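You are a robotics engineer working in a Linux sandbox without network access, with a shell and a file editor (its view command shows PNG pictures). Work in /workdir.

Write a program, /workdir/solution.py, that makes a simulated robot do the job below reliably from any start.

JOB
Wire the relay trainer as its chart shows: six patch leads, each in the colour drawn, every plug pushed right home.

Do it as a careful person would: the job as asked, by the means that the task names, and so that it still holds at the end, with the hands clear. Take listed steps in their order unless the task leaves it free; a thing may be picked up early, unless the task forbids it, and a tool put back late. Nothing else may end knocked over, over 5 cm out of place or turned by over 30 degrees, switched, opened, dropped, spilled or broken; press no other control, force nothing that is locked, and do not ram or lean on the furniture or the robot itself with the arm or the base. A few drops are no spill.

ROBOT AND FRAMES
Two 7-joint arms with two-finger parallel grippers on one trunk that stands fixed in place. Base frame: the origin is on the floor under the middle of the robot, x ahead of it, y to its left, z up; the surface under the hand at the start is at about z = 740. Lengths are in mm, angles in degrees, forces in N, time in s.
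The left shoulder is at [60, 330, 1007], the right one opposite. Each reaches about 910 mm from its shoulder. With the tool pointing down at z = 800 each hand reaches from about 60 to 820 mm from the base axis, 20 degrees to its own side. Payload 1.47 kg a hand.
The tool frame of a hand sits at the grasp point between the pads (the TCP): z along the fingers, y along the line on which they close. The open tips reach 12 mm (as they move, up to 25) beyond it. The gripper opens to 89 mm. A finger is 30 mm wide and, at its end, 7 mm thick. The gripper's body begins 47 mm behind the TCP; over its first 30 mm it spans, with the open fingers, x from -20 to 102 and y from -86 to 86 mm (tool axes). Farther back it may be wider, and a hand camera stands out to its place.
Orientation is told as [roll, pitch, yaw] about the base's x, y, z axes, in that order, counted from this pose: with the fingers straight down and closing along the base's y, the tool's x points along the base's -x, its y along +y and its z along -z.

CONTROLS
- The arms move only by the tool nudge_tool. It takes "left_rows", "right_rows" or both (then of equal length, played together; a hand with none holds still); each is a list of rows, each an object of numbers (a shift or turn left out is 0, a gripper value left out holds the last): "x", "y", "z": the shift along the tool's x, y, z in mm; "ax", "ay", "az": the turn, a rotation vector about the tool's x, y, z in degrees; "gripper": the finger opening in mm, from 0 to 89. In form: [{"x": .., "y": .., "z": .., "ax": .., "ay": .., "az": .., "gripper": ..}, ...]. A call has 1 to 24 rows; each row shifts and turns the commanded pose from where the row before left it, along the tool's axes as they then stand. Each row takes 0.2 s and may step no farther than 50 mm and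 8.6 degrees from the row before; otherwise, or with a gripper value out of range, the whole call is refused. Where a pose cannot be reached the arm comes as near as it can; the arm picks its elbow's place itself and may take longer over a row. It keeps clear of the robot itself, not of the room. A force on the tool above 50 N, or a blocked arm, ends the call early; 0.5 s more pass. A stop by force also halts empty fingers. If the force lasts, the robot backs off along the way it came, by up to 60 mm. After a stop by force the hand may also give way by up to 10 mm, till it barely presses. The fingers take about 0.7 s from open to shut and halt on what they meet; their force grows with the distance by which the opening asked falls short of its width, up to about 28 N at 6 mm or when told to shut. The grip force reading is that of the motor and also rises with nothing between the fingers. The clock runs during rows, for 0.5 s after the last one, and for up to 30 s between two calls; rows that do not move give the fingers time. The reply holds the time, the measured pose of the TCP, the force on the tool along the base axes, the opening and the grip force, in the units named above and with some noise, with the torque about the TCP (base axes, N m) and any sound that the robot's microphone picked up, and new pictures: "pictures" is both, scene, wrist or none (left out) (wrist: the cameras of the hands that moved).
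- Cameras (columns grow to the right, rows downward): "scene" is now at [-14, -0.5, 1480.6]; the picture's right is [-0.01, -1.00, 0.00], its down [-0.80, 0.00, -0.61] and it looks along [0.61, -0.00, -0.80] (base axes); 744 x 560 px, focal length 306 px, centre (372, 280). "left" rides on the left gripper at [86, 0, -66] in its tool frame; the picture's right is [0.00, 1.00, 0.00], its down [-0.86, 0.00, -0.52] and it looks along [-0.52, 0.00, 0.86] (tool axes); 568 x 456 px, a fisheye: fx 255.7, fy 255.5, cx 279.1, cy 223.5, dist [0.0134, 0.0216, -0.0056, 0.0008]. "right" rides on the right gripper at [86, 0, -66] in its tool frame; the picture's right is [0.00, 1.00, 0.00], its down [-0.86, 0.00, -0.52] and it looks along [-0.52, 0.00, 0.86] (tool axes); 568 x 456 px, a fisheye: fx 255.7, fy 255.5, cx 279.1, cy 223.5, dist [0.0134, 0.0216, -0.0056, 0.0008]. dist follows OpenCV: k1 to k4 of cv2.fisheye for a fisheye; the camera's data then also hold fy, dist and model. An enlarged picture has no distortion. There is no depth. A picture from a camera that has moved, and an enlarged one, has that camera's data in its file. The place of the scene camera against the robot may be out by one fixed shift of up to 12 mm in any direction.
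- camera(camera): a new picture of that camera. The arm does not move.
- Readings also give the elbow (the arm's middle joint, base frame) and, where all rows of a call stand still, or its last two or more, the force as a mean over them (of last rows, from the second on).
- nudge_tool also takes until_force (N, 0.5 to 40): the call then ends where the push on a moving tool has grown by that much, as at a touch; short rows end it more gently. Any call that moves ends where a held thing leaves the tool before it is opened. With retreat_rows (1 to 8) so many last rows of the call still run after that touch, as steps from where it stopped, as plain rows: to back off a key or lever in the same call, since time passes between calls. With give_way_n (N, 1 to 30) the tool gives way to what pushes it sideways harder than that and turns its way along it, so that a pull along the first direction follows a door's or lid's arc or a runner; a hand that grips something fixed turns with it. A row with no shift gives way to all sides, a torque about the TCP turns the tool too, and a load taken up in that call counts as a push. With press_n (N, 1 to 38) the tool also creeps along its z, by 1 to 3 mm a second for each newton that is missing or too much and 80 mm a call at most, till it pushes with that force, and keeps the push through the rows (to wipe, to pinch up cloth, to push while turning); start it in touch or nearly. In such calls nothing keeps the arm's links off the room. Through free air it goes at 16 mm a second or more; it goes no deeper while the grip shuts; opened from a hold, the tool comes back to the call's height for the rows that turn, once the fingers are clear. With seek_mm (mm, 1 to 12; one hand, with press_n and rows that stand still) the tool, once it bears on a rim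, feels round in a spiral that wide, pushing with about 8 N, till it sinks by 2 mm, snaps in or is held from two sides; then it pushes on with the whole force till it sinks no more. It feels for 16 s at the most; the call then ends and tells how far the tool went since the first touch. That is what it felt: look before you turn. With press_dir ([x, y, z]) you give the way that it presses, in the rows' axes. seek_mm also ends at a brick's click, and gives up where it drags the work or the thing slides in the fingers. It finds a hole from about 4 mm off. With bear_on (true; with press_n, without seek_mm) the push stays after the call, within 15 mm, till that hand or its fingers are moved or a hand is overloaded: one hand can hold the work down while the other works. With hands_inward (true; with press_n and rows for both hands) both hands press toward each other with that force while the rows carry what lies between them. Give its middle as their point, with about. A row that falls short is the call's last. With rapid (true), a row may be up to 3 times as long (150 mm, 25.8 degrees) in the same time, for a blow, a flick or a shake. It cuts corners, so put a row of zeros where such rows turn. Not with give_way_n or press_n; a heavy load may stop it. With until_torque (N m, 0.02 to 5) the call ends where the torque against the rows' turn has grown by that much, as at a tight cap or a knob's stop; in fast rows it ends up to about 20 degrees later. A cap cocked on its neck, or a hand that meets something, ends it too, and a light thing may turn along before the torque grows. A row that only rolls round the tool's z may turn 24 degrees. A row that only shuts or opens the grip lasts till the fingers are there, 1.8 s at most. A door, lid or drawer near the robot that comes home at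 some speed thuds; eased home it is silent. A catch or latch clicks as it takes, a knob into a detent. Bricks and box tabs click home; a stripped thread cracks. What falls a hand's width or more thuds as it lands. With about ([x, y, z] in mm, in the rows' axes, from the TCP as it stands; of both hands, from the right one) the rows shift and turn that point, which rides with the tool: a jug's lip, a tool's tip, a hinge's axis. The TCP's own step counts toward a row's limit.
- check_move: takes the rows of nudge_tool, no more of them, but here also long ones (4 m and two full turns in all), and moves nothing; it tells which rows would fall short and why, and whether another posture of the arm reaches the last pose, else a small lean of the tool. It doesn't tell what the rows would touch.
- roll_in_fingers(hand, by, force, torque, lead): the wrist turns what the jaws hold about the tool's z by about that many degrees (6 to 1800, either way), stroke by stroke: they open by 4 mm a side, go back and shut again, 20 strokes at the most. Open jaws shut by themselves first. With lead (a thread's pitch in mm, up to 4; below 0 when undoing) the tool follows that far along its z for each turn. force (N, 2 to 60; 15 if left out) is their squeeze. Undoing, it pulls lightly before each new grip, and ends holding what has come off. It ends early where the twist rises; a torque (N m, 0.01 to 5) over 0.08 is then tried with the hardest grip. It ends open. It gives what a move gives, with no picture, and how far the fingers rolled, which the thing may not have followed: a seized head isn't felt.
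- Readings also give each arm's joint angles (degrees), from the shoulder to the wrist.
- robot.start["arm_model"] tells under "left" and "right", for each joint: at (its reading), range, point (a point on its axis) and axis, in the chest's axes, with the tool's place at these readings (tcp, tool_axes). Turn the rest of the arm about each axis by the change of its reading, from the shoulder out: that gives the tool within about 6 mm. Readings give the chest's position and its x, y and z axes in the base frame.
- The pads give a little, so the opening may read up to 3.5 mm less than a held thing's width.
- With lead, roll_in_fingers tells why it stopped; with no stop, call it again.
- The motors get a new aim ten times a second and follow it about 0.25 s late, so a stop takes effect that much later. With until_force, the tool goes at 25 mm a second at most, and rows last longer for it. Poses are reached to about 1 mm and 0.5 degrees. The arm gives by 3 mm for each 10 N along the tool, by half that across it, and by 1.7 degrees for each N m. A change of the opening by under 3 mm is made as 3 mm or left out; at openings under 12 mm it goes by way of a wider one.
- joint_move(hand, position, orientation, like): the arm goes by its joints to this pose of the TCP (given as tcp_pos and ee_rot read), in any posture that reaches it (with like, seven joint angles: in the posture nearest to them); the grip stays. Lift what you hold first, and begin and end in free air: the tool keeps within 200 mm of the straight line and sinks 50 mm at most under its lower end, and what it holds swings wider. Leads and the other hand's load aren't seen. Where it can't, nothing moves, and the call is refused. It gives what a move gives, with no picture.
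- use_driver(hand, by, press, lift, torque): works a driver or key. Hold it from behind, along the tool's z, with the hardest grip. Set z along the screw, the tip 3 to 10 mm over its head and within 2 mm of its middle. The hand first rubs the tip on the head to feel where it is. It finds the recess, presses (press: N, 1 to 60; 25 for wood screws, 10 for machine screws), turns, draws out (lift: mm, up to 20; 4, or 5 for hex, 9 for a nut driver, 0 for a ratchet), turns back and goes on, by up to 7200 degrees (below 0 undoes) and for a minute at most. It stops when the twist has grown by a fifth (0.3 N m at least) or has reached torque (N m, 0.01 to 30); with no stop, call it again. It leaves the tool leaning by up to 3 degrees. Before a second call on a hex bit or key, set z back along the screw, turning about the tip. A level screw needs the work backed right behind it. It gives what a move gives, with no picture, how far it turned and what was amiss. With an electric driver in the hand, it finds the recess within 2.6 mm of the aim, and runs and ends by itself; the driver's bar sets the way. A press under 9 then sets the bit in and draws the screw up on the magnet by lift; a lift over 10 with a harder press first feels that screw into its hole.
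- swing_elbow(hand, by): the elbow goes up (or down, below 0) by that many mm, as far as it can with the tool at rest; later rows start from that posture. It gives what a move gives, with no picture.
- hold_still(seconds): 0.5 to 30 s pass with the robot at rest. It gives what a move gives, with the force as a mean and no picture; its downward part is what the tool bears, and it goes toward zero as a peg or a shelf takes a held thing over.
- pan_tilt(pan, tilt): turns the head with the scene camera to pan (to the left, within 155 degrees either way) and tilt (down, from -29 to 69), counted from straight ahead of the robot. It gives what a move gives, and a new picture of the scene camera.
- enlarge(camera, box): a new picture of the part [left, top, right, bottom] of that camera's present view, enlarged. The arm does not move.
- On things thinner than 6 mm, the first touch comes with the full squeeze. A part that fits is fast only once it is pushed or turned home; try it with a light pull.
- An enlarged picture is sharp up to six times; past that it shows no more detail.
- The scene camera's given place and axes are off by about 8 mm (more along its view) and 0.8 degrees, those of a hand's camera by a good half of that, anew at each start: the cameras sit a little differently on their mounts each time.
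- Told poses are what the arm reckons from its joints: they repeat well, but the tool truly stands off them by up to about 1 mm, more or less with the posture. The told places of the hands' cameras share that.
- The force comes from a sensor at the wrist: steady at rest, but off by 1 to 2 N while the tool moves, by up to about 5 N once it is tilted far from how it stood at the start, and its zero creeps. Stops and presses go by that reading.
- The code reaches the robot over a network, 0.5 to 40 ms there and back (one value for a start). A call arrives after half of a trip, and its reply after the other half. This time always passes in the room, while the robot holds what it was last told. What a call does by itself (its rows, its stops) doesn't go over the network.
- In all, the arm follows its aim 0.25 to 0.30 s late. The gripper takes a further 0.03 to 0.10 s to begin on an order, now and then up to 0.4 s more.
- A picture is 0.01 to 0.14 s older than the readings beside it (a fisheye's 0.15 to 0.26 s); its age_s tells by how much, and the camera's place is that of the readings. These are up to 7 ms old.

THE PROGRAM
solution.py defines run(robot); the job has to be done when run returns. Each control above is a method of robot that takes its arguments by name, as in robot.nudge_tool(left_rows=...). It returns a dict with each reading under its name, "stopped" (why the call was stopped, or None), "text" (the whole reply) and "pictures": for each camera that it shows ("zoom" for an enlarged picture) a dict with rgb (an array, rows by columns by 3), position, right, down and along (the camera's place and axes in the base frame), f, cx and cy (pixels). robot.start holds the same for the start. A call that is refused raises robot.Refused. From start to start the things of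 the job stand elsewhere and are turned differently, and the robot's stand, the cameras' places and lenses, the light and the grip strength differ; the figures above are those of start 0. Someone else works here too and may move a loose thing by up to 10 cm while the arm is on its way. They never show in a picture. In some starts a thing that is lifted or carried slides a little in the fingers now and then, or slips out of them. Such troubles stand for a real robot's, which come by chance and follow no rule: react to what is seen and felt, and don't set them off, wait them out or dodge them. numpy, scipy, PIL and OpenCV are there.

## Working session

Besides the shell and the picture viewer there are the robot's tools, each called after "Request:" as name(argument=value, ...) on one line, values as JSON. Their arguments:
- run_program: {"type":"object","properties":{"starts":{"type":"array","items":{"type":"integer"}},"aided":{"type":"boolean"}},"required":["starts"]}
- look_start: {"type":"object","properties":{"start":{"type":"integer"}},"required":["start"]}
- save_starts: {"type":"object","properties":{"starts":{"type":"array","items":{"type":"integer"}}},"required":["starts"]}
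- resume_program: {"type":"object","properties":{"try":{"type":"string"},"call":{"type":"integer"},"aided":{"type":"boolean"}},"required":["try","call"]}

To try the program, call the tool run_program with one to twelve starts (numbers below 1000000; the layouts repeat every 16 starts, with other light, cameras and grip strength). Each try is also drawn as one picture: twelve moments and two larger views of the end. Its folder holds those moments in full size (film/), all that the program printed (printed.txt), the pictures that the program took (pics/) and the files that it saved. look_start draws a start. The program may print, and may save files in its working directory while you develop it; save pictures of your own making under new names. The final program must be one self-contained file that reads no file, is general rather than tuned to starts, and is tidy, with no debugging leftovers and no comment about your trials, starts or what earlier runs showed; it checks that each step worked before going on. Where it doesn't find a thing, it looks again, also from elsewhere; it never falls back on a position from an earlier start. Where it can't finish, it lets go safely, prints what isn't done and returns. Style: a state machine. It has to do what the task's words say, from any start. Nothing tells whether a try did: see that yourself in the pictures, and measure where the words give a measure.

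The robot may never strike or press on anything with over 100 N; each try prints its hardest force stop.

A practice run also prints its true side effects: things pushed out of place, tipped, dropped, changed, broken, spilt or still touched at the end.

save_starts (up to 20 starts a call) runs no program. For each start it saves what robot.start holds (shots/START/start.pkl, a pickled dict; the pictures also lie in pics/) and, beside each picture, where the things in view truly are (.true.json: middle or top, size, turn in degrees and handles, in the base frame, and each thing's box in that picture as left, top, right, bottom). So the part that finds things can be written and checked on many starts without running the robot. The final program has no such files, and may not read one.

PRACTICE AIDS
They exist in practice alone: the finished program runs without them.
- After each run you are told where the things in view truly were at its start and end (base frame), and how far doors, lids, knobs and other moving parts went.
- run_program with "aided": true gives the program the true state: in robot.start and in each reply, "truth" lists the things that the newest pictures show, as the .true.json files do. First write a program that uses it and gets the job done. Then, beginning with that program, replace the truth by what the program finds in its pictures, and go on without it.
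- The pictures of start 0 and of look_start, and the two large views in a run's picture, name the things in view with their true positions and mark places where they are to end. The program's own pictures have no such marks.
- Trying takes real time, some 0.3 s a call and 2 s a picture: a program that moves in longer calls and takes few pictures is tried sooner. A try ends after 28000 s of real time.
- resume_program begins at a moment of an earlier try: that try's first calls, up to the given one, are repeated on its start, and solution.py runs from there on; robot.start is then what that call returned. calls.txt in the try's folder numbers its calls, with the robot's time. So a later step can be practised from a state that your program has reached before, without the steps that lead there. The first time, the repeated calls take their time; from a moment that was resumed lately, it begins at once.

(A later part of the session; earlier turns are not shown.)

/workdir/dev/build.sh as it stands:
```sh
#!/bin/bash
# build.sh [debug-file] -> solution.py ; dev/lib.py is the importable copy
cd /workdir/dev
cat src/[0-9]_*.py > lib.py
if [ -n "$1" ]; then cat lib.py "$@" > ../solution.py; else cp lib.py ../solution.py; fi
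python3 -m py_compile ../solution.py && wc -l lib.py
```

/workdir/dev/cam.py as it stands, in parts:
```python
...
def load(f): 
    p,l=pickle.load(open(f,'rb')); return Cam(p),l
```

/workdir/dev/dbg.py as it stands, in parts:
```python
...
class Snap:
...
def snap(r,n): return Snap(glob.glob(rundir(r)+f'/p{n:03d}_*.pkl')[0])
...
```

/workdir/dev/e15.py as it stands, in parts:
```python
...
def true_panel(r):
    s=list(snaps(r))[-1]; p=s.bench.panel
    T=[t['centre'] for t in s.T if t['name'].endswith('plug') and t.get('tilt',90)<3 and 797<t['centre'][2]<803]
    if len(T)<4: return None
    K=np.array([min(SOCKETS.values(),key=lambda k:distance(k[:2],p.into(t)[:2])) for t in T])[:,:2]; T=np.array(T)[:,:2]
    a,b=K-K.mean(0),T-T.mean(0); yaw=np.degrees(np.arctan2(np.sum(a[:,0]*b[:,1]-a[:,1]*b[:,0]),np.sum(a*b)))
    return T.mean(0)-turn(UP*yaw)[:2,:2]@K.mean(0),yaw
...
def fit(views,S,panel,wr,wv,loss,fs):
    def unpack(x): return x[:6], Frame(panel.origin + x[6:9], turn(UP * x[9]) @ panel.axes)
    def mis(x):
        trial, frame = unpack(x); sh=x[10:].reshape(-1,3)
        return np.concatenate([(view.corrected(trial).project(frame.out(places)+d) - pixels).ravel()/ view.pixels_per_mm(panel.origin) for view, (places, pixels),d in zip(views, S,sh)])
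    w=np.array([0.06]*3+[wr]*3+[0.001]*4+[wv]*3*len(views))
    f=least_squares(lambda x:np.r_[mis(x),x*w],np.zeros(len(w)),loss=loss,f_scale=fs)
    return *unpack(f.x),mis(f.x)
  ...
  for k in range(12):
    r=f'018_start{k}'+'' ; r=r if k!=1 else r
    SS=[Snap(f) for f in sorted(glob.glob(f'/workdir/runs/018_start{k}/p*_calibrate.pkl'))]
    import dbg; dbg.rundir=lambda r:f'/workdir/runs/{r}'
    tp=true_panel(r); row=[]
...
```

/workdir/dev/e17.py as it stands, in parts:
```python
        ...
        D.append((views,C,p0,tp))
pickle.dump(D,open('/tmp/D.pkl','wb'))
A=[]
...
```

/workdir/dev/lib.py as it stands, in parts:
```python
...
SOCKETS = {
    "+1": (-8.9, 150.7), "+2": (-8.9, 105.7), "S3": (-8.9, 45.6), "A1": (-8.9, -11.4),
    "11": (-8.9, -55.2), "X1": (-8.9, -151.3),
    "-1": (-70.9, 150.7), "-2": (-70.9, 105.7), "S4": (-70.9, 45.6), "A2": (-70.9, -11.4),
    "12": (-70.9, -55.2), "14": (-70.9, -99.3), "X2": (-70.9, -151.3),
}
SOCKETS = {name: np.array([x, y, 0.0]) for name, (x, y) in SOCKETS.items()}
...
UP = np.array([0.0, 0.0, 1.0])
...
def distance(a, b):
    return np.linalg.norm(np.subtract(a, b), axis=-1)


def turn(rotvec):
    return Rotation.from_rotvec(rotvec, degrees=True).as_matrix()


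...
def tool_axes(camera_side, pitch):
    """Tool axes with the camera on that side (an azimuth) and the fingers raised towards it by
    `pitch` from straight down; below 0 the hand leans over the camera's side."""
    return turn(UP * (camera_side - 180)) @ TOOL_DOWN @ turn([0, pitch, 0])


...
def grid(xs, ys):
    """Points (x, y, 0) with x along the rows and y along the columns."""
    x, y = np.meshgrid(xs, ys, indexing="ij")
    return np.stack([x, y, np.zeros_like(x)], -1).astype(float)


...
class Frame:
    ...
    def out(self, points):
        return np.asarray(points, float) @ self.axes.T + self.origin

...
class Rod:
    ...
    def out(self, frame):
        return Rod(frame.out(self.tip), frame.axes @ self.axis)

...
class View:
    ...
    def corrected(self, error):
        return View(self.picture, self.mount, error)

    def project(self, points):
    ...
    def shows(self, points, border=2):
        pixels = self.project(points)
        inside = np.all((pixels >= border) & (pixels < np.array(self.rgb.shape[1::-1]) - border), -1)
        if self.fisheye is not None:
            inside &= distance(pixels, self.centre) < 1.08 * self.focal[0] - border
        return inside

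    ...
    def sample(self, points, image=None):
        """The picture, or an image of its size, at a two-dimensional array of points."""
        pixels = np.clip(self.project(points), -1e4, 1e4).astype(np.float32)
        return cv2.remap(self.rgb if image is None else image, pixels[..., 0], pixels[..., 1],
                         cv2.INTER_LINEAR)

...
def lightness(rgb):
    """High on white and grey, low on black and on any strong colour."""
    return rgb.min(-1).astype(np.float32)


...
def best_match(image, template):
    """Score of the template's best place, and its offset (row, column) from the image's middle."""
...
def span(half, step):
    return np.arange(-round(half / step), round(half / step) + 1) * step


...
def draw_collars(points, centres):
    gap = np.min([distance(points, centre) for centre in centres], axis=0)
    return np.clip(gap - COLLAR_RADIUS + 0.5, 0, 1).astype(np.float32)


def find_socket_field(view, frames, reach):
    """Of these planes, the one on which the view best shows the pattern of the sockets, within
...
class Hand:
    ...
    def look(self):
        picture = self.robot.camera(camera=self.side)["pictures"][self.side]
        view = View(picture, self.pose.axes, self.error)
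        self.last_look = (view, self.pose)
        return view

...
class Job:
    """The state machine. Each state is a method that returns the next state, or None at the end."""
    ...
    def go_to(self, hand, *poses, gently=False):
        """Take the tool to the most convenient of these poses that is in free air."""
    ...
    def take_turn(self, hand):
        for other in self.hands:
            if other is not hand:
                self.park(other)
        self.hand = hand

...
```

```bash
cd /workdir/dev; cat > e18.py <<'EOF'
from e15 import *
D=pickle.load(open('/tmp/D.pkl','rb'))
for i,(views,C,p0,tp) in enumerate(D):
    p=Frame(np.r_[tp[0],786.],turn(UP*tp[1])); X=[]
    for v,(K,px,sc) in zip(views,C):
        v0=v.corrected(np.zeros(6)); K,px=K[sc>.9],px[sc>.9]
        f=least_squares(lambda x:(v0.corrected(x).project(p.out(K))-px).ravel(),np.zeros(6))
        f=least_squares(lambda x:(v0.corrected(x).project(p.out(K))-px).ravel(),f.x,loss='cauchy',f_scale=.15); X.append(f.x)
    X=np.array(X); d=X-np.median(X,0)
    print(i//2,'rl'[i%2],np.median(X,0).round(1),*[str(v.round(1)).replace(' ','').replace('0.]','0]') if 0 else '|'+' '.join(f'{a:4.1f}' for a in v) for v in d[[0,2,-1]]])
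EOF
python3 e18.py
```

```text
0 r [-5.9 -4.7  7.6 -0.2  0.2  0.1] |-1.4 -0.3 -0.5 -0.1  0.0 -0.1 | 0.3 -1.2  0.4 -0.3 -0.0 -0.0 |-0.3  0.3  0.4  0.1 -0.1  0.0
0 l [-4.9 -0.1  2.4 -0.6 -0.1 -0.5] | 1.1 -0.7 -0.1  0.0 -0.0  0.0 |-0.4 -0.0  0.1 -0.0  0.1 -0.2 |-1.1  0.2  1.0 -0.0 -0.1  0.1
1 r [ 0.8 -2.5 -3.3  0.3 -0.5  0.3] | 1.1  0.0 -0.1 -0.1 -0.2 -0.1 |-0.9 -0.0  0.1 -0.0 -0.0  0.2 |-0.1 -0.6  1.1  0.0  0.0 -0.1
1 l [-0.4  0.5  3.1 -0.2 -0.4 -0.2] |-0.3  1.5  0.2 -0.1  0.0  0.0 | 2.6  0.5 -0.2  0.1  0.2 -0.2 |-1.3 -0.5 -0.4 -0.1 -0.3  0.0
2 r [ 5.8 -1.4 -1.5  0.1 -0.6 -0. ] |-0.8 -1.9 -0.4 -0.3  0.2 -0.1 | 0.5 -0.6 -0.1 -0.1 -0.0 -0.1 | 0.3  0.9  0.8  0.1 -0.2  0.2
2 l [-2.2  3.   8.1 -0.4 -0.1 -0.3] | 3.1  0.4 -0.4 -0.0 -0.1  0.0 |-0.6 -2.6  0.8 -0.0  0.2 -0.1 | 0.2 -0.4  0.1  0.0 -0.1  0.1
3 r [-3.4 -4.2  2.6  0.2  0.3 -0.6] | 0.3 -0.3 -0.2  0.1 -0.0  0.0 |-0.3  0.6  0.7 -0.3  0.2 -0.2 | 0.3 -0.5  0.1  0.1 -0.1 -0.0
3 l [-2.7 -2.6 -3.1  0.3 -0.1 -0.1] |-0.1  0.4 -0.5  0.1 -0.1  0.0 | 0.9 -1.2 -0.0 -0.2 -0.0 -0.2 | 0.1  0.1  0.3  0.0  0.0  0.1
4 r [-0.6  4.4 -0.9 -0.3 -0.5 -0.3] | 0.0 -0.9 -0.0  0.0 -0.0 -0.1 |-0.0  0.0 -0.2 -0.1  0.1  0.0 | 0.4  0.1  0.9  0.1 -0.3 -0.0
4 l [ 0.  -2.8  1.9  0.2 -0.3  0.1] | 0.7  2.0 -0.2 -0.3  0.0  0.0 | 2.0 -0.0  0.8  0.0  0.1 -0.1 |-0.9 -1.0 -0.7  0.0 -0.2  0.1
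5 r [ 0.6 -1.3 -2.1 -0.2 -0.1 -0.1] |-0.2 -0.0 -0.1  0.3  0.1  0.1 |-0.2 -0.4  0.1 -0.1 -0.1 -0.1 | 1.1  0.0  0.4 -0.0 -0.1 -0.1
5 l [ 6.5  1.8 -6.1 -0.4  0.1 -0. ] | 1.1  1.3  0.4  0.0 -0.0  0.0 | 0.0 -0.4  0.0 -0.1  0.0 -0.3 | 0.0 -0.4  0.0 -0.1  0.0 -0.3
6 r [-2.5 -2.9 -1.2  0.2  0.1 -0.2] | 1.0 -0.1  0.2 -0.1 -0.0 -0.1 |-1.0  0.1 -0.4 -0.2  0.1  0.0 | 1.1 -0.1  0.9  0.1 -0.2 -0.0
6 l [-3.5 -2.4  0.3  0.1 -0.   0.1] |-0.0  0.6 -0.4  0.0  0.0 -0.0 | 0.0 -1.9  1.1 -0.2 -0.2  0.0 | 0.0 -1.9  1.1 -0.2 -0.2  0.0
7 r [-4.2  1.9 -0.8  0.  -0.  -0. ] | 0.2 -1.8  0.4 -0.1 -0.2 -0.1 | 0.3  0.4 -0.6  0.2  0.0  0.1 |-0.2  1.1  0.3 -0.0 -0.0 -0.1
7 l [-4.   0.6  4.  -0.1 -0.2  0.5] | 0.4  0.1  0.3 -0.0 -0.2  0.0 |-0.2 -2.4  0.2  0.0  0.1 -0.1 | 0.2 -0.0 -0.7 -0.1 -0.1  0.1
8 r [ 5.   1.3 -7.6 -0.1  0.5 -0.2] | 0.1 -2.2 -0.8 -0.2 -0.0 -0.1 |-0.1  0.6 -0.0 -0.1  0.0 -0.0 | 1.1 -0.3  0.9  0.3 -0.2  0.1
8 l [-3.7  7.2  0.1 -0.1 -0.6 -0.8] | 1.3  1.1 -0.0 -0.1  0.0 -0.0 | 0.7 -2.9  0.0 -0.2 -0.1  0.0 |-0.7  0.6 -1.2  0.5 -0.0  0.1
9 r [ 1.4  0.6 -3.7  0.3 -0.1 -0.4] |-0.1  0.6  0.4  0.0 -0.1 -0.2 | 0.1 -1.1 -0.9 -0.1  0.1  0.0 | 0.7  0.1  1.0  0.2 -0.1  0.1
9 l [-8.9 -4.   8.2  0.5 -0.3 -0.2] | 0.1 -1.2  0.5 -0.1 -0.3  0.0 |-0.2  0.9 -1.1 -0.3  0.0 -0.0 |-0.1 -0.4  0.7  0.1 -0.0  0.3
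10 r [-1.6  2.6 -4.4 -0.1  0.1 -0.2] | 0.1  0.1 -0.2 -0.0 -0.1 -0.0 |-0.5 -0.8  0.2 -0.1  0.1  0.0 | 0.5 -0.1  1.9  0.2 -0.2 -0.0
10 l [-2.4 -1.1  2.7 -0.  -0.2 -0.2] |-0.2  0.1 -0.1  0.0  0.1 -0.0 | 0.2  1.0 -0.4 -0.1 -0.0  0.0 |-1.8 -0.1  0.6 -0.0 -0.1  0.0
11 r [-2.4 -4.1  1.9 -0.3 -0.6 -0.2] | 0.4  0.5  0.6  0.4 -0.3 -0.0 |-1.1 -0.3 -0.6  0.0  0.1  0.0 | 0.9 -0.6  1.0 -0.0 -0.1 -0.1
11 l [-3.9 -0.4  0.8  0.4 -0.3 -0.2] |-1.7 -0.7 -1.2 -0.1  0.5 -0.0 | 0.9  4.0  0.3  0.1 -0.3  0.0 |-0.9 -4.5  1.7  0.5  0.1 -0.2
```

```bash
cd /workdir/dev; cat > cal_exp.py <<'EOF'
import time
def _cal(self):
    bench=self.bench
    for hand in self.hands[::-1]:
        self.take_turn(hand); side=hand.sign
        for offset, camera_side, pitch in (([-50, side * 110, 135], -side * 90, 0), ([-130, 0, 150], 0, 0),
                                           ([-60, -side * 20, 125], side * 90, -10),
                                           ([-70, side * 20, 95], -side * 25, 65),
                                           ([-130, side*120, 140], 0, 0), ([-130, -side*90, 140], 0, 0),
                                           ([-110, side * 130, 95], -side * 15, 65), ([-20, side*60, 130], 180, 0)):
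            ok=self.go_to(hand, Frame(bench.panel.out(offset), tool_axes(camera_side, pitch)))
            print('view',hand.side,offset,ok)
            if ok:
                self.robot.state=f'cal{offset[0]}_{camera_side*side}_{offset[1]*side}'
                hand.look(); time.sleep(0.6); hand.look()
    return None
Job.calibrate=_cal
EOF
./build.sh debug.py cal_exp.py
```

```text
1914 lib.py
```

Request:
run_program(starts=[11,4,7,8,5,2], aided=true)

```text
start 11: the program ran to its end; ended at 66 s after 48 calls; force stops 0; side effects: none; picture: runs/019_start11/film.png
truly, at the start (base frame, mm): red patch lead middle [621.0, 227.0, 743.0]; red plug middle [560.0, 120.0, 746.0], turned 21.0 degrees; red plug middle [606.0, 105.0, 746.0], turned 17.0 degrees; red patch lead middle [721.0, -507.0, 743.0]; red plug middle [697.0, -385.0, 746.0], turned 144.0 degrees; red plug middle [745.0, -386.0, 746.0], turned 22.0 degrees; yellow patch lead middle [725.0, 232.0, 744.0]; yellow plug middle [666.0, 122.0, 746.0], turned 156.0 degrees; yellow plug middle [708.0, 112.0, 746.0], turned 162.0 degrees; yellow patch lead middle [823.0, -500.0, 743.0]; yellow plug middle [802.0, -378.0, 746.0], turned 164.0 degrees; yellow plug middle [850.0, -379.0, 746.0], turned 26.0 degrees; blue patch lead middle [786.0, 220.0, 743.0]; blue plug middle [753.0, 101.0, 746.0], turned -2.0 degrees; blue plug middle [802.0, 97.0, 746.0], turned 92.0 degrees; blue patch lead middle [551.0, -498.0, 743.0]
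truly, at the end (base frame, mm): red patch lead middle [621.0, 227.0, 743.0]; red plug middle [560.0, 120.0, 746.0], turned 21.0 degrees; red plug middle [606.0, 105.0, 746.0], turned 17.0 degrees; red patch lead middle [721.0, -507.0, 743.0]; red plug middle [697.0, -385.0, 746.0], turned 144.0 degrees; red plug middle [745.0, -386.0, 746.0], turned 22.0 degrees; yellow patch lead middle [725.0, 232.0, 744.0]; yellow plug middle [666.0, 122.0, 746.0], turned 156.0 degrees; yellow plug middle [708.0, 112.0, 746.0], turned 162.0 degrees; yellow patch lead middle [823.0, -500.0, 743.0]; yellow plug middle [802.0, -378.0, 746.0], turned 164.0 degrees; yellow plug middle [850.0, -379.0, 746.0], turned 26.0 degrees; blue patch lead middle [786.0, 220.0, 743.0]; blue plug middle [753.0, 101.0, 746.0], turned -2.0 degrees; blue plug middle [802.0, 97.0, 746.0], turned 92.0 degrees; blue patch lead middle [551.0, -498.0, 743.0]
home 0 setbacks 0 ['Not done: no lead is plugged in.']

start 4: the program ran to its end; ended at 70 s after 53 calls; force stops 0; side effects: none; picture: runs/019_start4/film.png
truly, at the start (base frame, mm): red patch lead middle [423.0, 270.0, 743.0]; red plug middle [479.0, 160.0, 746.0], turned 78.0 degrees; red plug middle [516.0, 190.0, 746.0], turned 73.0 degrees; red patch lead middle [650.0, -464.0, 743.0]; red plug middle [626.0, -343.0, 746.0], turned 144.0 degrees; red plug middle [674.0, -343.0, 746.0], turned 23.0 degrees; yellow patch lead middle [639.0, 285.0, 743.0]; yellow plug middle [644.0, 158.0, 746.0], turned -178.0 degrees; yellow plug middle [687.0, 176.0, 746.0], turned -176.0 degrees; yellow patch lead middle [744.0, -459.0, 743.0]; yellow plug middle [716.0, -339.0, 746.0], turned 167.0 degrees; yellow plug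 middle [764.0, -337.0, 746.0], turned 30.0 degrees; blue patch lead middle [706.0, 309.0, 743.0]; blue plug middle [733.0, 190.0, 746.0], turned 27.0 degrees; blue plug middle [776.0, 207.0, 746.0], turned 69.0 degrees; blue patch lead middle [479.0, -445.0, 743.0]
truly, at the end (base frame, mm): red patch lead middle [423.0, 270.0, 743.0]; red plug middle [479.0, 160.0, 746.0], turned 78.0 degrees; red plug middle [516.0, 190.0, 746.0], turned 73.0 degrees; red patch lead middle [650.0, -464.0, 743.0]; red plug middle [626.0, -343.0, 746.0], turned 144.0 degrees; red plug middle [674.0, -343.0, 746.0], turned 23.0 degrees; yellow patch lead middle [639.0, 285.0, 743.0]; yellow plug middle [644.0, 158.0, 746.0], turned -178.0 degrees; yellow plug middle [687.0, 176.0, 746.0], turned -176.0 degrees; yellow patch lead middle [744.0, -459.0, 743.0]; yellow plug middle [716.0, -339.0, 746.0], turned 167.0 degrees; yellow plug middle [764.0, -337.0, 746.0], turned 30.0 degrees; blue patch lead middle [706.0, 309.0, 743.0]; blue plug middle [733.0, 190.0, 746.0], turned 27.0 degrees; blue plug middle [776.0, 207.0, 746.0], turned 69.0 degrees; blue patch lead middle [479.0, -445.0, 743.0]
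home 0 setbacks 0 ['Not done: no lead is plugged in.']

start 7: the program ran to its end; ended at 77 s after 57 calls; force stops 0; side effects: none; picture: runs/019_start7/film.png
truly, at the start (base frame, mm): red patch lead middle [529.0, 407.0, 743.0]; red plug middle [503.0, 286.0, 746.0], turned 39.0 degrees; red plug middle [551.0, 286.0, 746.0], turned 34.0 degrees; red patch lead middle [675.0, -392.0, 743.0]; red plug middle [632.0, -275.0, 746.0], turned 22.0 degrees; red plug middle [672.0, -271.0, 746.0], turned 15.0 degrees; yellow patch lead middle [684.0, 398.0, 743.0]; yellow plug middle [643.0, 282.0, 746.0], turned 108.0 degrees; yellow plug middle [690.0, 275.0, 746.0], turned 152.0 degrees; yellow patch lead middle [757.0, -372.0, 743.0]; yellow plug middle [729.0, -254.0, 746.0], turned 178.0 degrees; yellow plug middle [776.0, -249.0, 746.0], turned 170.0 degrees; blue patch lead middle [767.0, 391.0, 743.0]; blue plug middle [785.0, 269.0, 746.0], turned 166.0 degrees; blue plug middle [830.0, 287.0, 746.0], turned 152.0 degrees; blue patch lead middle [528.0, -392.0, 743.0]
truly, at the end (base frame, mm): red patch lead middle [529.0, 407.0, 743.0]; red plug middle [503.0, 286.0, 746.0], turned 39.0 degrees; red plug middle [551.0, 286.0, 746.0], turned 34.0 degrees; red patch lead middle [675.0, -392.0, 743.0]; red plug middle [632.0, -275.0, 746.0], turned 22.0 degrees; red plug middle [672.0, -271.0, 746.0], turned 15.0 degrees; yellow patch lead middle [684.0, 398.0, 743.0]; yellow plug middle [643.0, 282.0, 746.0], turned 108.0 degrees; yellow plug middle [690.0, 275.0, 746.0], turned 152.0 degrees; yellow patch lead middle [757.0, -372.0, 743.0]; yellow plug middle [729.0, -254.0, 746.0], turned 178.0 degrees; yellow plug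 middle [776.0, -249.0, 746.0], turned 170.0 degrees; blue patch lead middle [767.0, 391.0, 743.0]; blue plug middle [785.0, 269.0, 746.0], turned 166.0 degrees; blue plug middle [830.0, 287.0, 746.0], turned 152.0 degrees; blue patch lead middle [528.0, -392.0, 743.0]
home 0 setbacks 0 ['Not done: no lead is plugged in.']

start 8: the program ran to its end; ended at 72 s after 57 calls; force stops 0; side effects: none; picture: runs/019_start8/film.png
truly, at the start (base frame, mm): red patch lead middle [595.0, 397.0, 743.0]; red plug middle [516.0, 301.0, 746.0], turned -20.0 degrees; red plug middle [560.0, 279.0, 747.0], turned -171.0 degrees; red patch lead middle [672.0, -375.0, 743.0]; red plug middle [626.0, -260.0, 746.0], turned 159.0 degrees; red plug middle [673.0, -251.0, 746.0], turned 29.0 degrees; yellow patch lead middle [630.0, 387.0, 743.0]; yellow plug middle [603.0, 271.0, 746.0], turned 6.0 degrees; yellow plug middle [654.0, 262.0, 746.0], turned 2.0 degrees; yellow patch lead middle [751.0, -401.0, 743.0]; yellow plug middle [740.0, -278.0, 746.0], turned 153.0 degrees; yellow plug middle [787.0, -283.0, 746.0], turned 21.0 degrees; blue patch lead middle [744.0, 407.0, 743.0]; blue plug middle [726.0, 285.0, 746.0], turned 31.0 degrees; blue plug middle [774.0, 287.0, 746.0], turned 118.0 degrees; blue patch lead middle [545.0, -354.0, 743.0]
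truly, at the end (base frame, mm): red patch lead middle [595.0, 397.0, 743.0]; red plug middle [516.0, 301.0, 746.0], turned -20.0 degrees; red plug middle [560.0, 279.0, 747.0], turned -171.0 degrees; red patch lead middle [672.0, -375.0, 743.0]; red plug middle [626.0, -260.0, 746.0], turned 159.0 degrees; red plug middle [673.0, -251.0, 746.0], turned 29.0 degrees; yellow patch lead middle [630.0, 387.0, 743.0]; yellow plug middle [603.0, 271.0, 746.0], turned 6.0 degrees; yellow plug middle [654.0, 262.0, 746.0], turned 2.0 degrees; yellow patch lead middle [751.0, -401.0, 743.0]; yellow plug middle [740.0, -278.0, 746.0], turned 153.0 degrees; yellow plug middle [787.0, -283.0, 746.0], turned 21.0 degrees; blue patch lead middle [744.0, 407.0, 743.0]; blue plug middle [726.0, 285.0, 746.0], turned 31.0 degrees; blue plug middle [774.0, 287.0, 746.0], turned 118.0 degrees; blue patch lead middle [545.0, -354.0, 743.0]
home 0 setbacks 0 ['Not done: no lead is plugged in.']

start 5: the program ran to its end; ended at 60 s after 44 calls; force stops 0; side effects: none; picture: runs/019_start5/film.png
truly, at the start (base frame, mm): red patch lead middle [568.0, 240.0, 743.0]; red plug middle [578.0, 117.0, 746.0], turned 55.0 degrees; red plug middle [624.0, 130.0, 746.0], turned 50.0 degrees; red patch lead middle [740.0, -523.0, 743.0]; red plug middle [678.0, -417.0, 746.0], turned 20.0 degrees; red plug middle [723.0, -400.0, 746.0], turned 17.0 degrees; yellow patch lead middle [679.0, 261.0, 743.0]; yellow plug middle [665.0, 138.0, 746.0], turned 147.0 degrees; yellow plug middle [713.0, 142.0, 746.0], turned 103.0 degrees; yellow patch lead middle [786.0, -519.0, 744.0]; yellow plug middle [827.0, -402.0, 746.0], turned 150.0 degrees; yellow plug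 middle [867.0, -428.0, 746.0], turned 150.0 degrees; blue patch lead middle [806.0, 238.0, 743.0]; blue plug middle [773.0, 120.0, 746.0], turned 24.0 degrees; blue plug middle [820.0, 116.0, 746.0], turned 110.0 degrees; blue patch lead middle [602.0, -546.0, 743.0]
truly, at the end (base frame, mm): red patch lead middle [568.0, 240.0, 743.0]; red plug middle [578.0, 117.0, 746.0], turned 55.0 degrees; red plug middle [624.0, 130.0, 746.0], turned 50.0 degrees; red patch lead middle [740.0, -523.0, 743.0]; red plug middle [678.0, -417.0, 746.0], turned 20.0 degrees; red plug middle [723.0, -400.0, 746.0], turned 17.0 degrees; yellow patch lead middle [679.0, 261.0, 743.0]; yellow plug middle [665.0, 138.0, 746.0], turned 147.0 degrees; yellow plug middle [713.0, 142.0, 746.0], turned 103.0 degrees; yellow patch lead middle [786.0, -519.0, 744.0]; yellow plug middle [827.0, -402.0, 746.0], turned 150.0 degrees; yellow plug middle [867.0, -428.0, 746.0], turned 150.0 degrees; blue patch lead middle [806.0, 238.0, 743.0]; blue plug middle [773.0, 120.0, 746.0], turned 24.0 degrees; blue plug middle [820.0, 116.0, 746.0], turned 110.0 degrees; blue patch lead middle [602.0, -546.0, 743.0]
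home 0 setbacks 0 ['Not done: no lead is plugged in.']

start 2: the program ran to its end; ended at 71 s after 57 calls; force stops 0; side effects: none; picture: runs/019_start2/film.png
truly, at the start (base frame, mm): red patch lead middle [455.0, 220.0, 743.0]; red plug middle [450.0, 97.0, 746.0], turned 48.0 degrees; red plug middle [498.0, 105.0, 746.0], turned 44.0 degrees; red patch lead middle [635.0, -444.0, 743.0]; red plug middle [630.0, -321.0, 746.0], turned 139.0 degrees; red plug middle [678.0, -328.0, 746.0], turned 10.0 degrees; yellow patch lead middle [654.0, 303.0, 744.0]; yellow plug middle [612.0, 185.0, 746.0], turned 172.0 degrees; yellow plug middle [661.0, 181.0, 746.0], turned -4.0 degrees; yellow patch lead middle [708.0, -462.0, 743.0]; yellow plug middle [718.0, -339.0, 746.0], turned 143.0 degrees; yellow plug middle [764.0, -352.0, 746.0], turned 12.0 degrees; blue patch lead middle [723.0, 322.0, 744.0]; blue plug middle [707.0, 200.0, 746.0], turned 177.0 degrees; blue plug middle [756.0, 203.0, 746.0], turned 5.0 degrees; blue patch lead middle [502.0, -475.0, 743.0]
truly, at the end (base frame, mm): red patch lead middle [455.0, 220.0, 743.0]; red plug middle [450.0, 97.0, 746.0], turned 48.0 degrees; red plug middle [498.0, 105.0, 746.0], turned 44.0 degrees; red patch lead middle [635.0, -444.0, 743.0]; red plug middle [630.0, -321.0, 746.0], turned 139.0 degrees; red plug middle [678.0, -328.0, 746.0], turned 10.0 degrees; yellow patch lead middle [654.0, 303.0, 744.0]; yellow plug middle [612.0, 185.0, 746.0], turned 172.0 degrees; yellow plug middle [661.0, 181.0, 746.0], turned -4.0 degrees; yellow patch lead middle [708.0, -462.0, 743.0]; yellow plug middle [718.0, -339.0, 746.0], turned 143.0 degrees; yellow plug middle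 [764.0, -352.0, 746.0], turned 12.0 degrees; blue patch lead middle [723.0, 322.0, 744.0]; blue plug middle [707.0, 200.0, 746.0], turned 177.0 degrees; blue plug middle [756.0, 203.0, 746.0], turned 5.0 degrees; blue patch lead middle [502.0, -475.0, 743.0]
home 0 setbacks 0 ['Not done: no lead is plugged in.']
```

```bash
cd /workdir/dev; cat > e19.py <<'EOF'
from e15 import *
import dbg
dbg.rundir=lambda r:f'/workdir/runs/{r}'
def collars(view, p0):
    _, frame = find_socket_field(view, [Frame(p0.origin, turn(UP * a) @ p0.axes) for a in (-3, 0, 3)], (40, 40))
    step = 0.5; reach=10
    template = draw_collars(grid(span(13, step), span(13, step)), [np.zeros(3)])
    window = grid(span(13 + reach, step), span(13 + reach, step)); light = lightness(view.rgb); out=[]
    for name in SOCKETS:
        score, offset = best_match(view.sample(frame.out(window + SOCKETS[name]), light), template)
        point = frame.out(SOCKETS[name] + [*offset * step, 0])
        if score>0.8 and view.shows(point, border=15): out.append((SOCKETS[name],view.project(point),score))
    return [np.array(v) for v in zip(*out)] or [np.zeros((0,3)),np.zeros((0,2)),np.zeros(0)]
D={}
for k in 11,4,7,8,5,2:
    tp=true_panel(f'018_start{k}'); p=Frame(np.r_[tp[0],786.],turn(UP*tp[1]))
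    SS=[Snap(f) for f in sorted(glob.glob(f'/workdir/runs/019_start{k}/p*_cal*.pkl'))]
    for side in 'right','left':
        own=[s for s in SS if s.args['camera']==side]; line=[]
        for a,b in zip(own[::2],own[1::2]):
            ca,cb=collars(a.view,p),collars(b.view,p)
            D.setdefault((k,side),{})[a.state]=(a.view,ca,b.view,cb,a.bench.panel,tp)
            common=[(pa-pb) for Ka,pa,_ in zip(*ca) for Kb,pb,_ in zip(*cb) if (Ka==Kb).all()]
            line.append(f"{a.state[3:]}:{len(cb[0])} {np.linalg.norm(np.median(common,0)):.1f}px/{distance(a.view.frame.origin,b.view.frame.origin):.1f}")
        print(k,side[0],*line)
pickle.dump(D,open('/tmp/D2.pkl','wb'))
EOF
python3 e19.py
```

```text
11 r -50_-90_110:6 0.1px/0.0 -130_0_0:13 0.2px/0.1 -60_90_-20:10 1.0px/0.4 -70_-25_20:10 0.3px/0.4 -130_0_120:11 0.5px/0.3 -130_0_-90:11 1.4px/1.1 -110_-15_130:12 0.4px/0.1 -20_-180_60:13 0.5px/0.1
11 l -50_-90_110:8 1.3px/1.0 -130_0_0:13 0.3px/0.2 -70_-25_20:7 0.7px/0.1 -130_0_120:12 2.5px/0.3 -110_-15_130:12 0.9px/0.2
4 r -50_-90_110:6 0.5px/0.2 -130_0_0:13 0.0px/0.0 -60_90_-20:10 1.0px/0.2 -70_-25_20:10 0.6px/0.0 -130_0_120:12 1.4px/0.2 -130_0_-90:12 1.0px/0.6 -110_-15_130:11 0.8px/0.4 -20_-180_60:13 1.4px/0.1
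4 l -50_-90_110:8 2.0px/0.9 -130_0_0:13 0.1px/0.7 -60_90_-20:9 0.3px/0.1 -70_-25_20:7 1.1px/0.3 -130_0_120:11 0.6px/0.6 -110_-15_130:13 1.0px/0.4 -20_180_60:13 0.7px/0.3
7 r -50_-90_110:6 0.2px/0.1 -130_0_0:13 0.0px/0.3 -60_90_-20:10 0.7px/0.1 -70_-25_20:8 0.7px/0.5 -130_0_120:12 0.7px/0.5 -130_0_-90:11 0.5px/0.2 -110_-15_130:11 0.2px/0.3 -20_-180_60:13 0.3px/0.5
7 l -50_-90_110:8 2.3px/1.4 -130_0_0:13 0.5px/0.2 -60_90_-20:9 0.7px/0.1 -70_-25_20:7 0.7px/0.4 -130_0_120:11 0.9px/0.7 -130_0_-90:12 1.0px/0.2 -110_-15_130:13 0.3px/0.1 -20_180_60:13 0.0px/0.3
8 r -50_-90_110:9 1.6px/2.2 -130_0_0:13 0.4px/0.1 -60_90_-20:10 0.2px/0.2 -70_-25_20:7 1.4px/0.9 -130_0_120:12 1.5px/0.4 -130_0_-90:12 1.5px/0.7 -110_-15_130:12 0.1px/0.1 -20_-180_60:13 0.7px/0.2
8 l -50_-90_110:6 1.2px/1.0 -130_0_0:13 0.7px/0.2 -60_90_-20:10 0.7px/0.2 -70_-25_20:9 0.7px/0.4 -130_0_120:12 0.5px/0.8 -130_0_-90:12 1.2px/0.3 -110_-15_130:12 0.5px/0.2 -20_180_60:13 1.0px/0.3
5 r -50_-90_110:6 1.2px/1.9 -130_0_0:13 0.0px/1.0 -60_90_-20:11 0.7px/0.2 -70_-25_20:9 1.6px/0.5 -130_0_120:11 0.5px/0.4 -130_0_-90:12 2.4px/0.6 -110_-15_130:11 1.2px/0.3 -20_-180_60:12 0.7px/0.9
5 l -50_-90_110:8 0.9px/0.7 -70_-25_20:6 0.7px/0.1 -130_0_120:12 2.0px/0.6 -110_-15_130:12 1.6px/0.2
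2 r -50_-90_110:8 1.3px/2.4 -130_0_0:13 0.3px/0.4 -60_90_-20:10 0.1px/0.2 -70_-25_20:9 0.5px/0.2 -130_0_120:11 1.0px/0.3 -130_0_-90:12 0.9px/0.8 -110_-15_130:12 0.4px/0.8 -20_-180_60:13 0.9px/0.2
2 l -50_-90_110:8 1.3px/2.1 -130_0_0:13 0.6px/1.1 -60_90_-20:9 0.1px/0.4 -70_-25_20:8 0.4px/0.4 -130_0_120:12 0.7px/0.5 -130_0_-90:12 0.4px/0.4 -110_-15_130:12 1.5px/0.4 -20_180_60:13 0.9px/0.5
```

```bash
cd /workdir/dev; cat > e20.py <<'EOF'
from e15 import *
D=pickle.load(open('/tmp/D2.pkl','rb'))
print([k for k in snap('019_start4',5).reply if k not in ('truth',)])
N=['-50_-90_110','-130_0_0','-60_90_-20','-70_-25_20','-130_0_120','-130_0_-90','-110_-15_130','-20_180_60']
for name,sub,late in ('old early',[0,1,2,3],0),('old late',[0,1,2,3],1),('all',range(8),1),('0,1,4,3,6,7',[0,1,4,3,6,7],1),('0,4,5,3,7',[0,4,5,3,7],1),('0,1,4,6,7',[0,1,4,6,7],1),('0,1,4,3,6',[0,1,4,3,6],1):
  for a in (0.3,100,'soft_l1',0.5),(1,0.5,'soft_l1',0.3):
    R=[]
    for key,d in D.items():
        d={k[3:].replace('-180','180'):v for k,v in d.items()}
        use=[d[N[i]] for i in sub if N[i] in d]
        views=[u[2*late] for u in use]; S=[(u[2*late+1][0][u[2*late+1][2]>.9],u[2*late+1][1][u[2*late+1][2]>.9]) for u in use]
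        tp=use[0][5]
        e,p,m=fit(views,S,use[0][4],*a); R.append([p.yaw-tp[1],*(p.origin[:2]-tp[0]),p.origin[2]-786])
    R=np.array(R); print(f'{name:14}',a[1],'mean',R.mean(0),'std',R.std(0),'max',np.abs(R).max(0),'r-l',np.abs(R[::2]-R[1::2]).max(0))
EOF
python3 e20.py
```

```text
['stopped', 'text', 'taken', 'pictures']
old early      100 mean [-0.23  0.63  0.26 -0.61] std [0.57 1.74 1.07 1.63] max [1.89 4.96 3.1  4.77] r-l [2.03 6.15 2.94 3.1 ]
old early      0.5 mean [-0.19  0.69  0.22 -0.61] std [0.43 1.65 1.16 1.69] max [1.38 5.09 3.22 4.97] r-l [1.43 6.13 3.07 3.09]
old late       100 mean [-0.18  0.72  0.25 -0.52] std [0.52 1.7  1.13 1.38] max [1.76 5.23 3.72 4.67] r-l [1.88 5.91 3.71 3.88]
old late       0.5 mean [-0.16  0.76  0.23 -0.51] std [0.4  1.63 1.2  1.47] max [1.32 5.31 3.89 4.88] r-l [1.38 6.   3.88 4.07]
all            100 mean [-0.16  0.19 -0.14 -0.04] std [0.5  1.32 0.69 0.65] max [1.68 3.63 1.86 0.99] r-l [1.8  3.37 1.7  1.42]
all            0.5 mean [-0.11  0.21 -0.1  -0.03] std [0.32 1.16 0.64 0.64] max [0.96 2.98 1.49 0.98] r-l [1.07 2.65 1.27 1.43]
0,1,4,3,6,7    100 mean [-0.15  0.18 -0.14 -0.03] std [0.5  1.32 0.69 0.65] max [1.68 3.63 1.86 1.02] r-l [1.82 3.33 1.76 1.35]
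0,1,4,3,6,7    0.5 mean [-0.11  0.19 -0.1  -0.01] std [0.32 1.15 0.63 0.63] max [0.96 2.98 1.49 1.01] r-l [1.07 2.61 1.33 1.31]
0,4,5,3,7      100 mean [-0.16  0.18 -0.21  0.07] std [0.47 1.37 0.79 0.78] max [1.58 3.78 2.36 1.65] r-l [1.68 3.58 2.21 2.44]
0,4,5,3,7      0.5 mean [-0.13  0.19 -0.2   0.02] std [0.39 1.24 0.78 0.77] max [1.28 3.31 2.26 1.22] r-l [1.4  3.02 2.06 1.98]
0,1,4,6,7      100 mean [-0.17  0.19 -0.12 -0.04] std [0.6  1.34 0.67 0.76] max [2.02 3.65 1.73 1.31] r-l [2.17 3.34 1.65 1.48]
0,1,4,6,7      0.5 mean [-0.11  0.22 -0.06 -0.06] std [0.31 1.17 0.55 0.74] max [0.91 3.03 1.03 1.39] r-l [1.01 2.7  1.11 1.45]
0,1,4,3,6      100 mean [-0.15  0.22 -0.15 -0.03] std [0.5  1.36 0.69 0.65] max [1.68 3.63 1.86 0.99] r-l [1.8  3.22 1.65 1.4 ]
0,1,4,3,6      0.5 mean [-0.11  0.17 -0.1  -0.02] std [0.32 1.16 0.65 0.63] max [0.96 2.98 1.49 1.01] r-l [1.04 2.5  1.18 1.34]
```

```bash
cd /workdir/dev; cat > e21.py <<'EOF'
from e15 import *
D=pickle.load(open('/tmp/D2.pkl','rb'))
for key in (11,'right'),(11,'left'),(4,'left'),(8,'left'):
    print(key)
    for n,(_,_,v,(K,px,sc),p0,tp) in D[key].items():
        p=Frame(np.r_[tp[0],786.],turn(UP*tp[1])); K,px=K[sc>.9],px[sc>.9]
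        f=least_squares(lambda x:(v.corrected(x).project(p.out(K))-px).ravel(),np.zeros(6))
        print(f'  {n:16}',f.x.round(2),'base shift',(v.mount@f.x[:3]).round(1),'rms',np.sqrt(np.mean(f.fun**2)).round(2),len(K),v.frame.origin.round())
    print({k:w for k,w in v.picture.items() if k in('f','fy','cx','cy','dist')})
EOF
python3 e21.py; grep -n "view\|joint" ../runs/019_start11/log.txt | cut -c1-150 | tail -22
```

```text
(11, 'right')
  cal-50_-90_110   [-1.98 -3.34  1.5  -0.13 -0.69 -0.22] base shift [-3.3 -2.  -1.5] rms 0.08 6 [ 636. -181.  987.]
  cal-130_0_0      [-2.88 -4.41  1.33 -0.28 -0.45 -0.15] base shift [-2.9  4.4 -1.3] rms 0.06 11 [ 635. -163. 1002.]
  cal-60_90_-20    [-3.69 -4.18  1.39 -0.23 -0.44 -0.22] base shift [ 4.2  3.9 -0.7] rms 0.05 9 [ 617. -234.  961.]
  cal-70_-25_20    [-1.56 -4.13  3.   -0.31 -0.74 -0.25] base shift [ 0.1  4.6 -2.7] rms 0.12 9 [ 589. -188.  987.]
  cal-130_0_120    [-3.05 -4.45  1.07 -0.31 -0.46 -0.14] base shift [-3.   4.5 -1.1] rms 0.09 11 [ 644. -282.  992.]
  cal-130_0_-90    [-2.42 -3.99  1.08 -0.12 -0.57 -0.15] base shift [-2.4  4.  -1.1] rms 0.1 11 [629. -72. 992.]
  cal-110_-15_130  [-1.9  -4.15  2.81 -0.28 -0.68 -0.26] base shift [ 0.6  4.5 -2.9] rms 0.09 11 [ 555. -296.  987.]
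  cal-20_-180_60   [-2.67 -3.34  1.54 -0.12 -0.58 -0.15] base shift [ 2.7 -3.3 -1.6] rms 0.07 13 [ 576. -214.  982.]
{'f': 255.7, 'cx': 279.1, 'cy': 223.5, 'fy': 255.5, 'dist': array([ 0.01,  0.02, -0.01,  0.  ])}
(11, 'left')
  cal-50_-90_110   [-5.23 -0.4  -0.39  0.36  0.21 -0.11] base shift [0.4 5.2 0.4] rms 0.07 7 [ 621. -131.  988.]
  cal-130_0_0      [-0.74  0.7   0.81 -0.06 -0.44  0.06] base shift [-0.7 -0.7 -0.8] rms 0.11 12 [ 634. -162. 1003.]
  cal-70_-25_20    [-3.39 -4.07  2.72  0.93 -0.32 -0.14] base shift [ 2.6  3.3 -4.2] rms 0.08 6 [ 586. -127.  989.]
  cal-130_0_120    [ 0.28  0.66  0.12  0.16 -0.62 -0.15] base shift [ 0.3 -0.7 -0.1] rms 0.07 10 [627. -42. 994.]
  cal-110_-15_130  [-3.27 -3.56  2.71  1.02 -0.25 -0.1 ] base shift [ 2.   3.2 -4.1] rms 0.06 12 [536. -24. 988.]
{'f': 255.7, 'cx': 279.1, 'cy': 223.5, 'fy': 255.5, 'dist': array([ 0.01,  0.02, -0.01,  0.  ])}
(4, 'left')
  cal-50_-90_110   [-0.77 -1.37  1.38  0.15 -0.25  0.18] base shift [ 1.4  0.8 -1.4] rms 0.06 8 [592. -73. 987.]
  cal-130_0_0      [-0.18 -3.18  1.95  0.18 -0.38  0.22] base shift [-0.2  3.2 -2. ] rms 0.08 12 [ 618. -108. 1003.]
  cal-60_90_-20    [ 1.32 -3.3   1.59  0.07 -0.28  0.15] base shift [-3.3  1.  -1.8] rms 0.05 9 [604. -21. 962.]
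  cal-70_-25_20    [-0.61 -2.94  1.09  0.24 -0.48  0.23] base shift [ 1.9  2.4 -1. ] rms 0.05 7 [566. -69. 988.]
  cal-130_0_120    [ 0.04 -2.22  1.22  0.44 -0.54  0.17] base shift [ 0.   2.2 -1.2] rms 0.09 11 [597.   8. 993.]
  cal-110_-15_130  [-0.43 -2.34  0.83  0.29 -0.45  0.32] base shift [ 1.2  2.1 -0.7] rms 0.06 13 [506.  28. 988.]
  cal-20_180_60    [ 1.14 -1.47  2.17  0.14 -0.31  0.2 ] base shift [-1.1 -1.5 -2.2] rms 0.07 13 [542. -31. 983.]
{'f': 255.7, 'cx': 279.1, 'cy': 223.5, 'fy': 255.5, 'dist': array([ 0.01,  0.02, -0.01,  0.  ])}
(8, 'left')
  cal-50_-90_110   [-3.22  9.06  0.09  0.   -0.47 -0.81] base shift [-9.1  3.2 -0.1] rms 0.05 6 [576.  55. 988.]
  cal-130_0_0      [-5.05  7.1   0.3   0.02 -0.61 -0.81] base shift [-5.1 -7.1 -0.3] rms 0.1 13 [ 578.   34. 1003.]
  cal-60_90_-20    [-3.72  3.09 -0.51 -0.42 -0.41 -0.92] base shift [ 3.1 -3.6  1.2] rms 0.15 10 [562. 110. 962.]
  cal-70_-25_20    [-2.86  9.17 -1.26  0.58 -0.81 -0.32] base shift [-6.  -7.3 -2.1] rms 0.22 9 [532.  62. 988.]
  cal-130_0_120    [-4.99  7.32 -0.03  0.18 -0.81 -0.81] base shift [-5.  -7.3  0. ] rms 0.09 12 [583. 155. 993.]
  cal-130_0_-90    [-4.66  6.57  0.34 -0.11 -0.58 -0.8 ] base shift [-4.7 -6.6 -0.4] rms 0.09 12 [576. -54. 993.]
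  cal-110_-15_130  [-4.67  8.05 -1.45  0.3  -0.7  -0.56] base shift [-5.3 -6.9 -3.6] rms 0.06 12 [495. 170. 989.]
  cal-20_180_60    [-0.53  6.17  0.33 -0.11 -0.65 -0.81] base shift [ 0.5  6.2 -0.3] rms 0.07 13 [518.  90. 983.]
{'f': 255.7, 'cx': 279.1, 'cy': 223.5, 'fy': 255.5, 'dist': array([ 0.01,  0.02, -0.01,  0.  ])}
17:   #23 joint r t31 [578.4, -289.9, 881.5] F[0.4, 0.1, 0.1] w88.7   [-7, 24, 1, 151, -22, -61, 2] 0  
18:view right [-110, -130, 95] True
19:   #26 joint r t34 [620.3, -251.6, 899.3] F[0.4, 0.0, -0.1] w88.7   [-5, 9, 12, 133, -9, 6, -83] 2  
20:   #27 joint r t36 [662.7, -214.0, 916.1] F[0.5, 0.1, 0.1] w88.7   [-2, 32, 17, 84, -9, 66, -164] 1  
21:view right [-20, -60, 130] True
22:   #30 joint r t40 [380.0, -599.8, 1000.0] F[0.6, 0.2, 0.0] w88.7   [-39, -11, -1, 123, 0, 68, -40] 1  
23:   #31 joint l t43 [500.6, 277.7, 960.7] F[-0.2, 0.2, 0.1] w88.7   [3, -4, 4, 123, 0, 62, -38] 1  
24:   #32 joint l t45 [620.7, -45.8, 921.3] F[0.1, -0.1, 0.6] w88.7   [32, 46, 4, 57, -2, 77, -55] 1  
25:view left [-50, 110, 135] True
26:   #35 joint l t49 [549.3, -161.7, 936.8] F[0.1, 0.1, 0.0] w88.7   [47, 55, -5, 40, 4, 85, 44] 3  
27:view left [-130, 0, 150] True
28:view left [-60, -20, 125] False
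29:   #38 joint l t53 [607.9, -137.6, 882.4] F[-0.2, 0.0, 0.0] w88.7   [53, 46, -2, 102, 41, -37, -21] 0  
30:view left [-70, 20, 95] True
31:   #41 joint l t57 [540.7, -42.1, 926.9] F[-0.2, 0.4, 0.0] w88.7   [38, 29, -1, 84, 0, 67, 37] 0  
32:view left [-130, 120, 140] True
33:view left [-130, -90, 140] False
34:   #44 joint l t60 [559.7, -30.6, 881.5] F[0.1, -0.1, 0.0] w88.7   [52, 35, 0, 125, 45, -50, -15] 0  
35:view left [-110, 130, 95] True
36:view left [-20, 60, 130] False
38:   #47 joint l t63 [469.2, 284.9, 940.9] F[-0.1, 0.2, 0.2] w88.7   [4, -27, 4, 162, 21, 9, -23] 0  
39:   #48 joint l t66 [380.9, 598.8, 999.5] F[-0.1, 0.1, 0.4] w88.7   [-40, -11, 0, 123, 0, 68, -40] 1  
```

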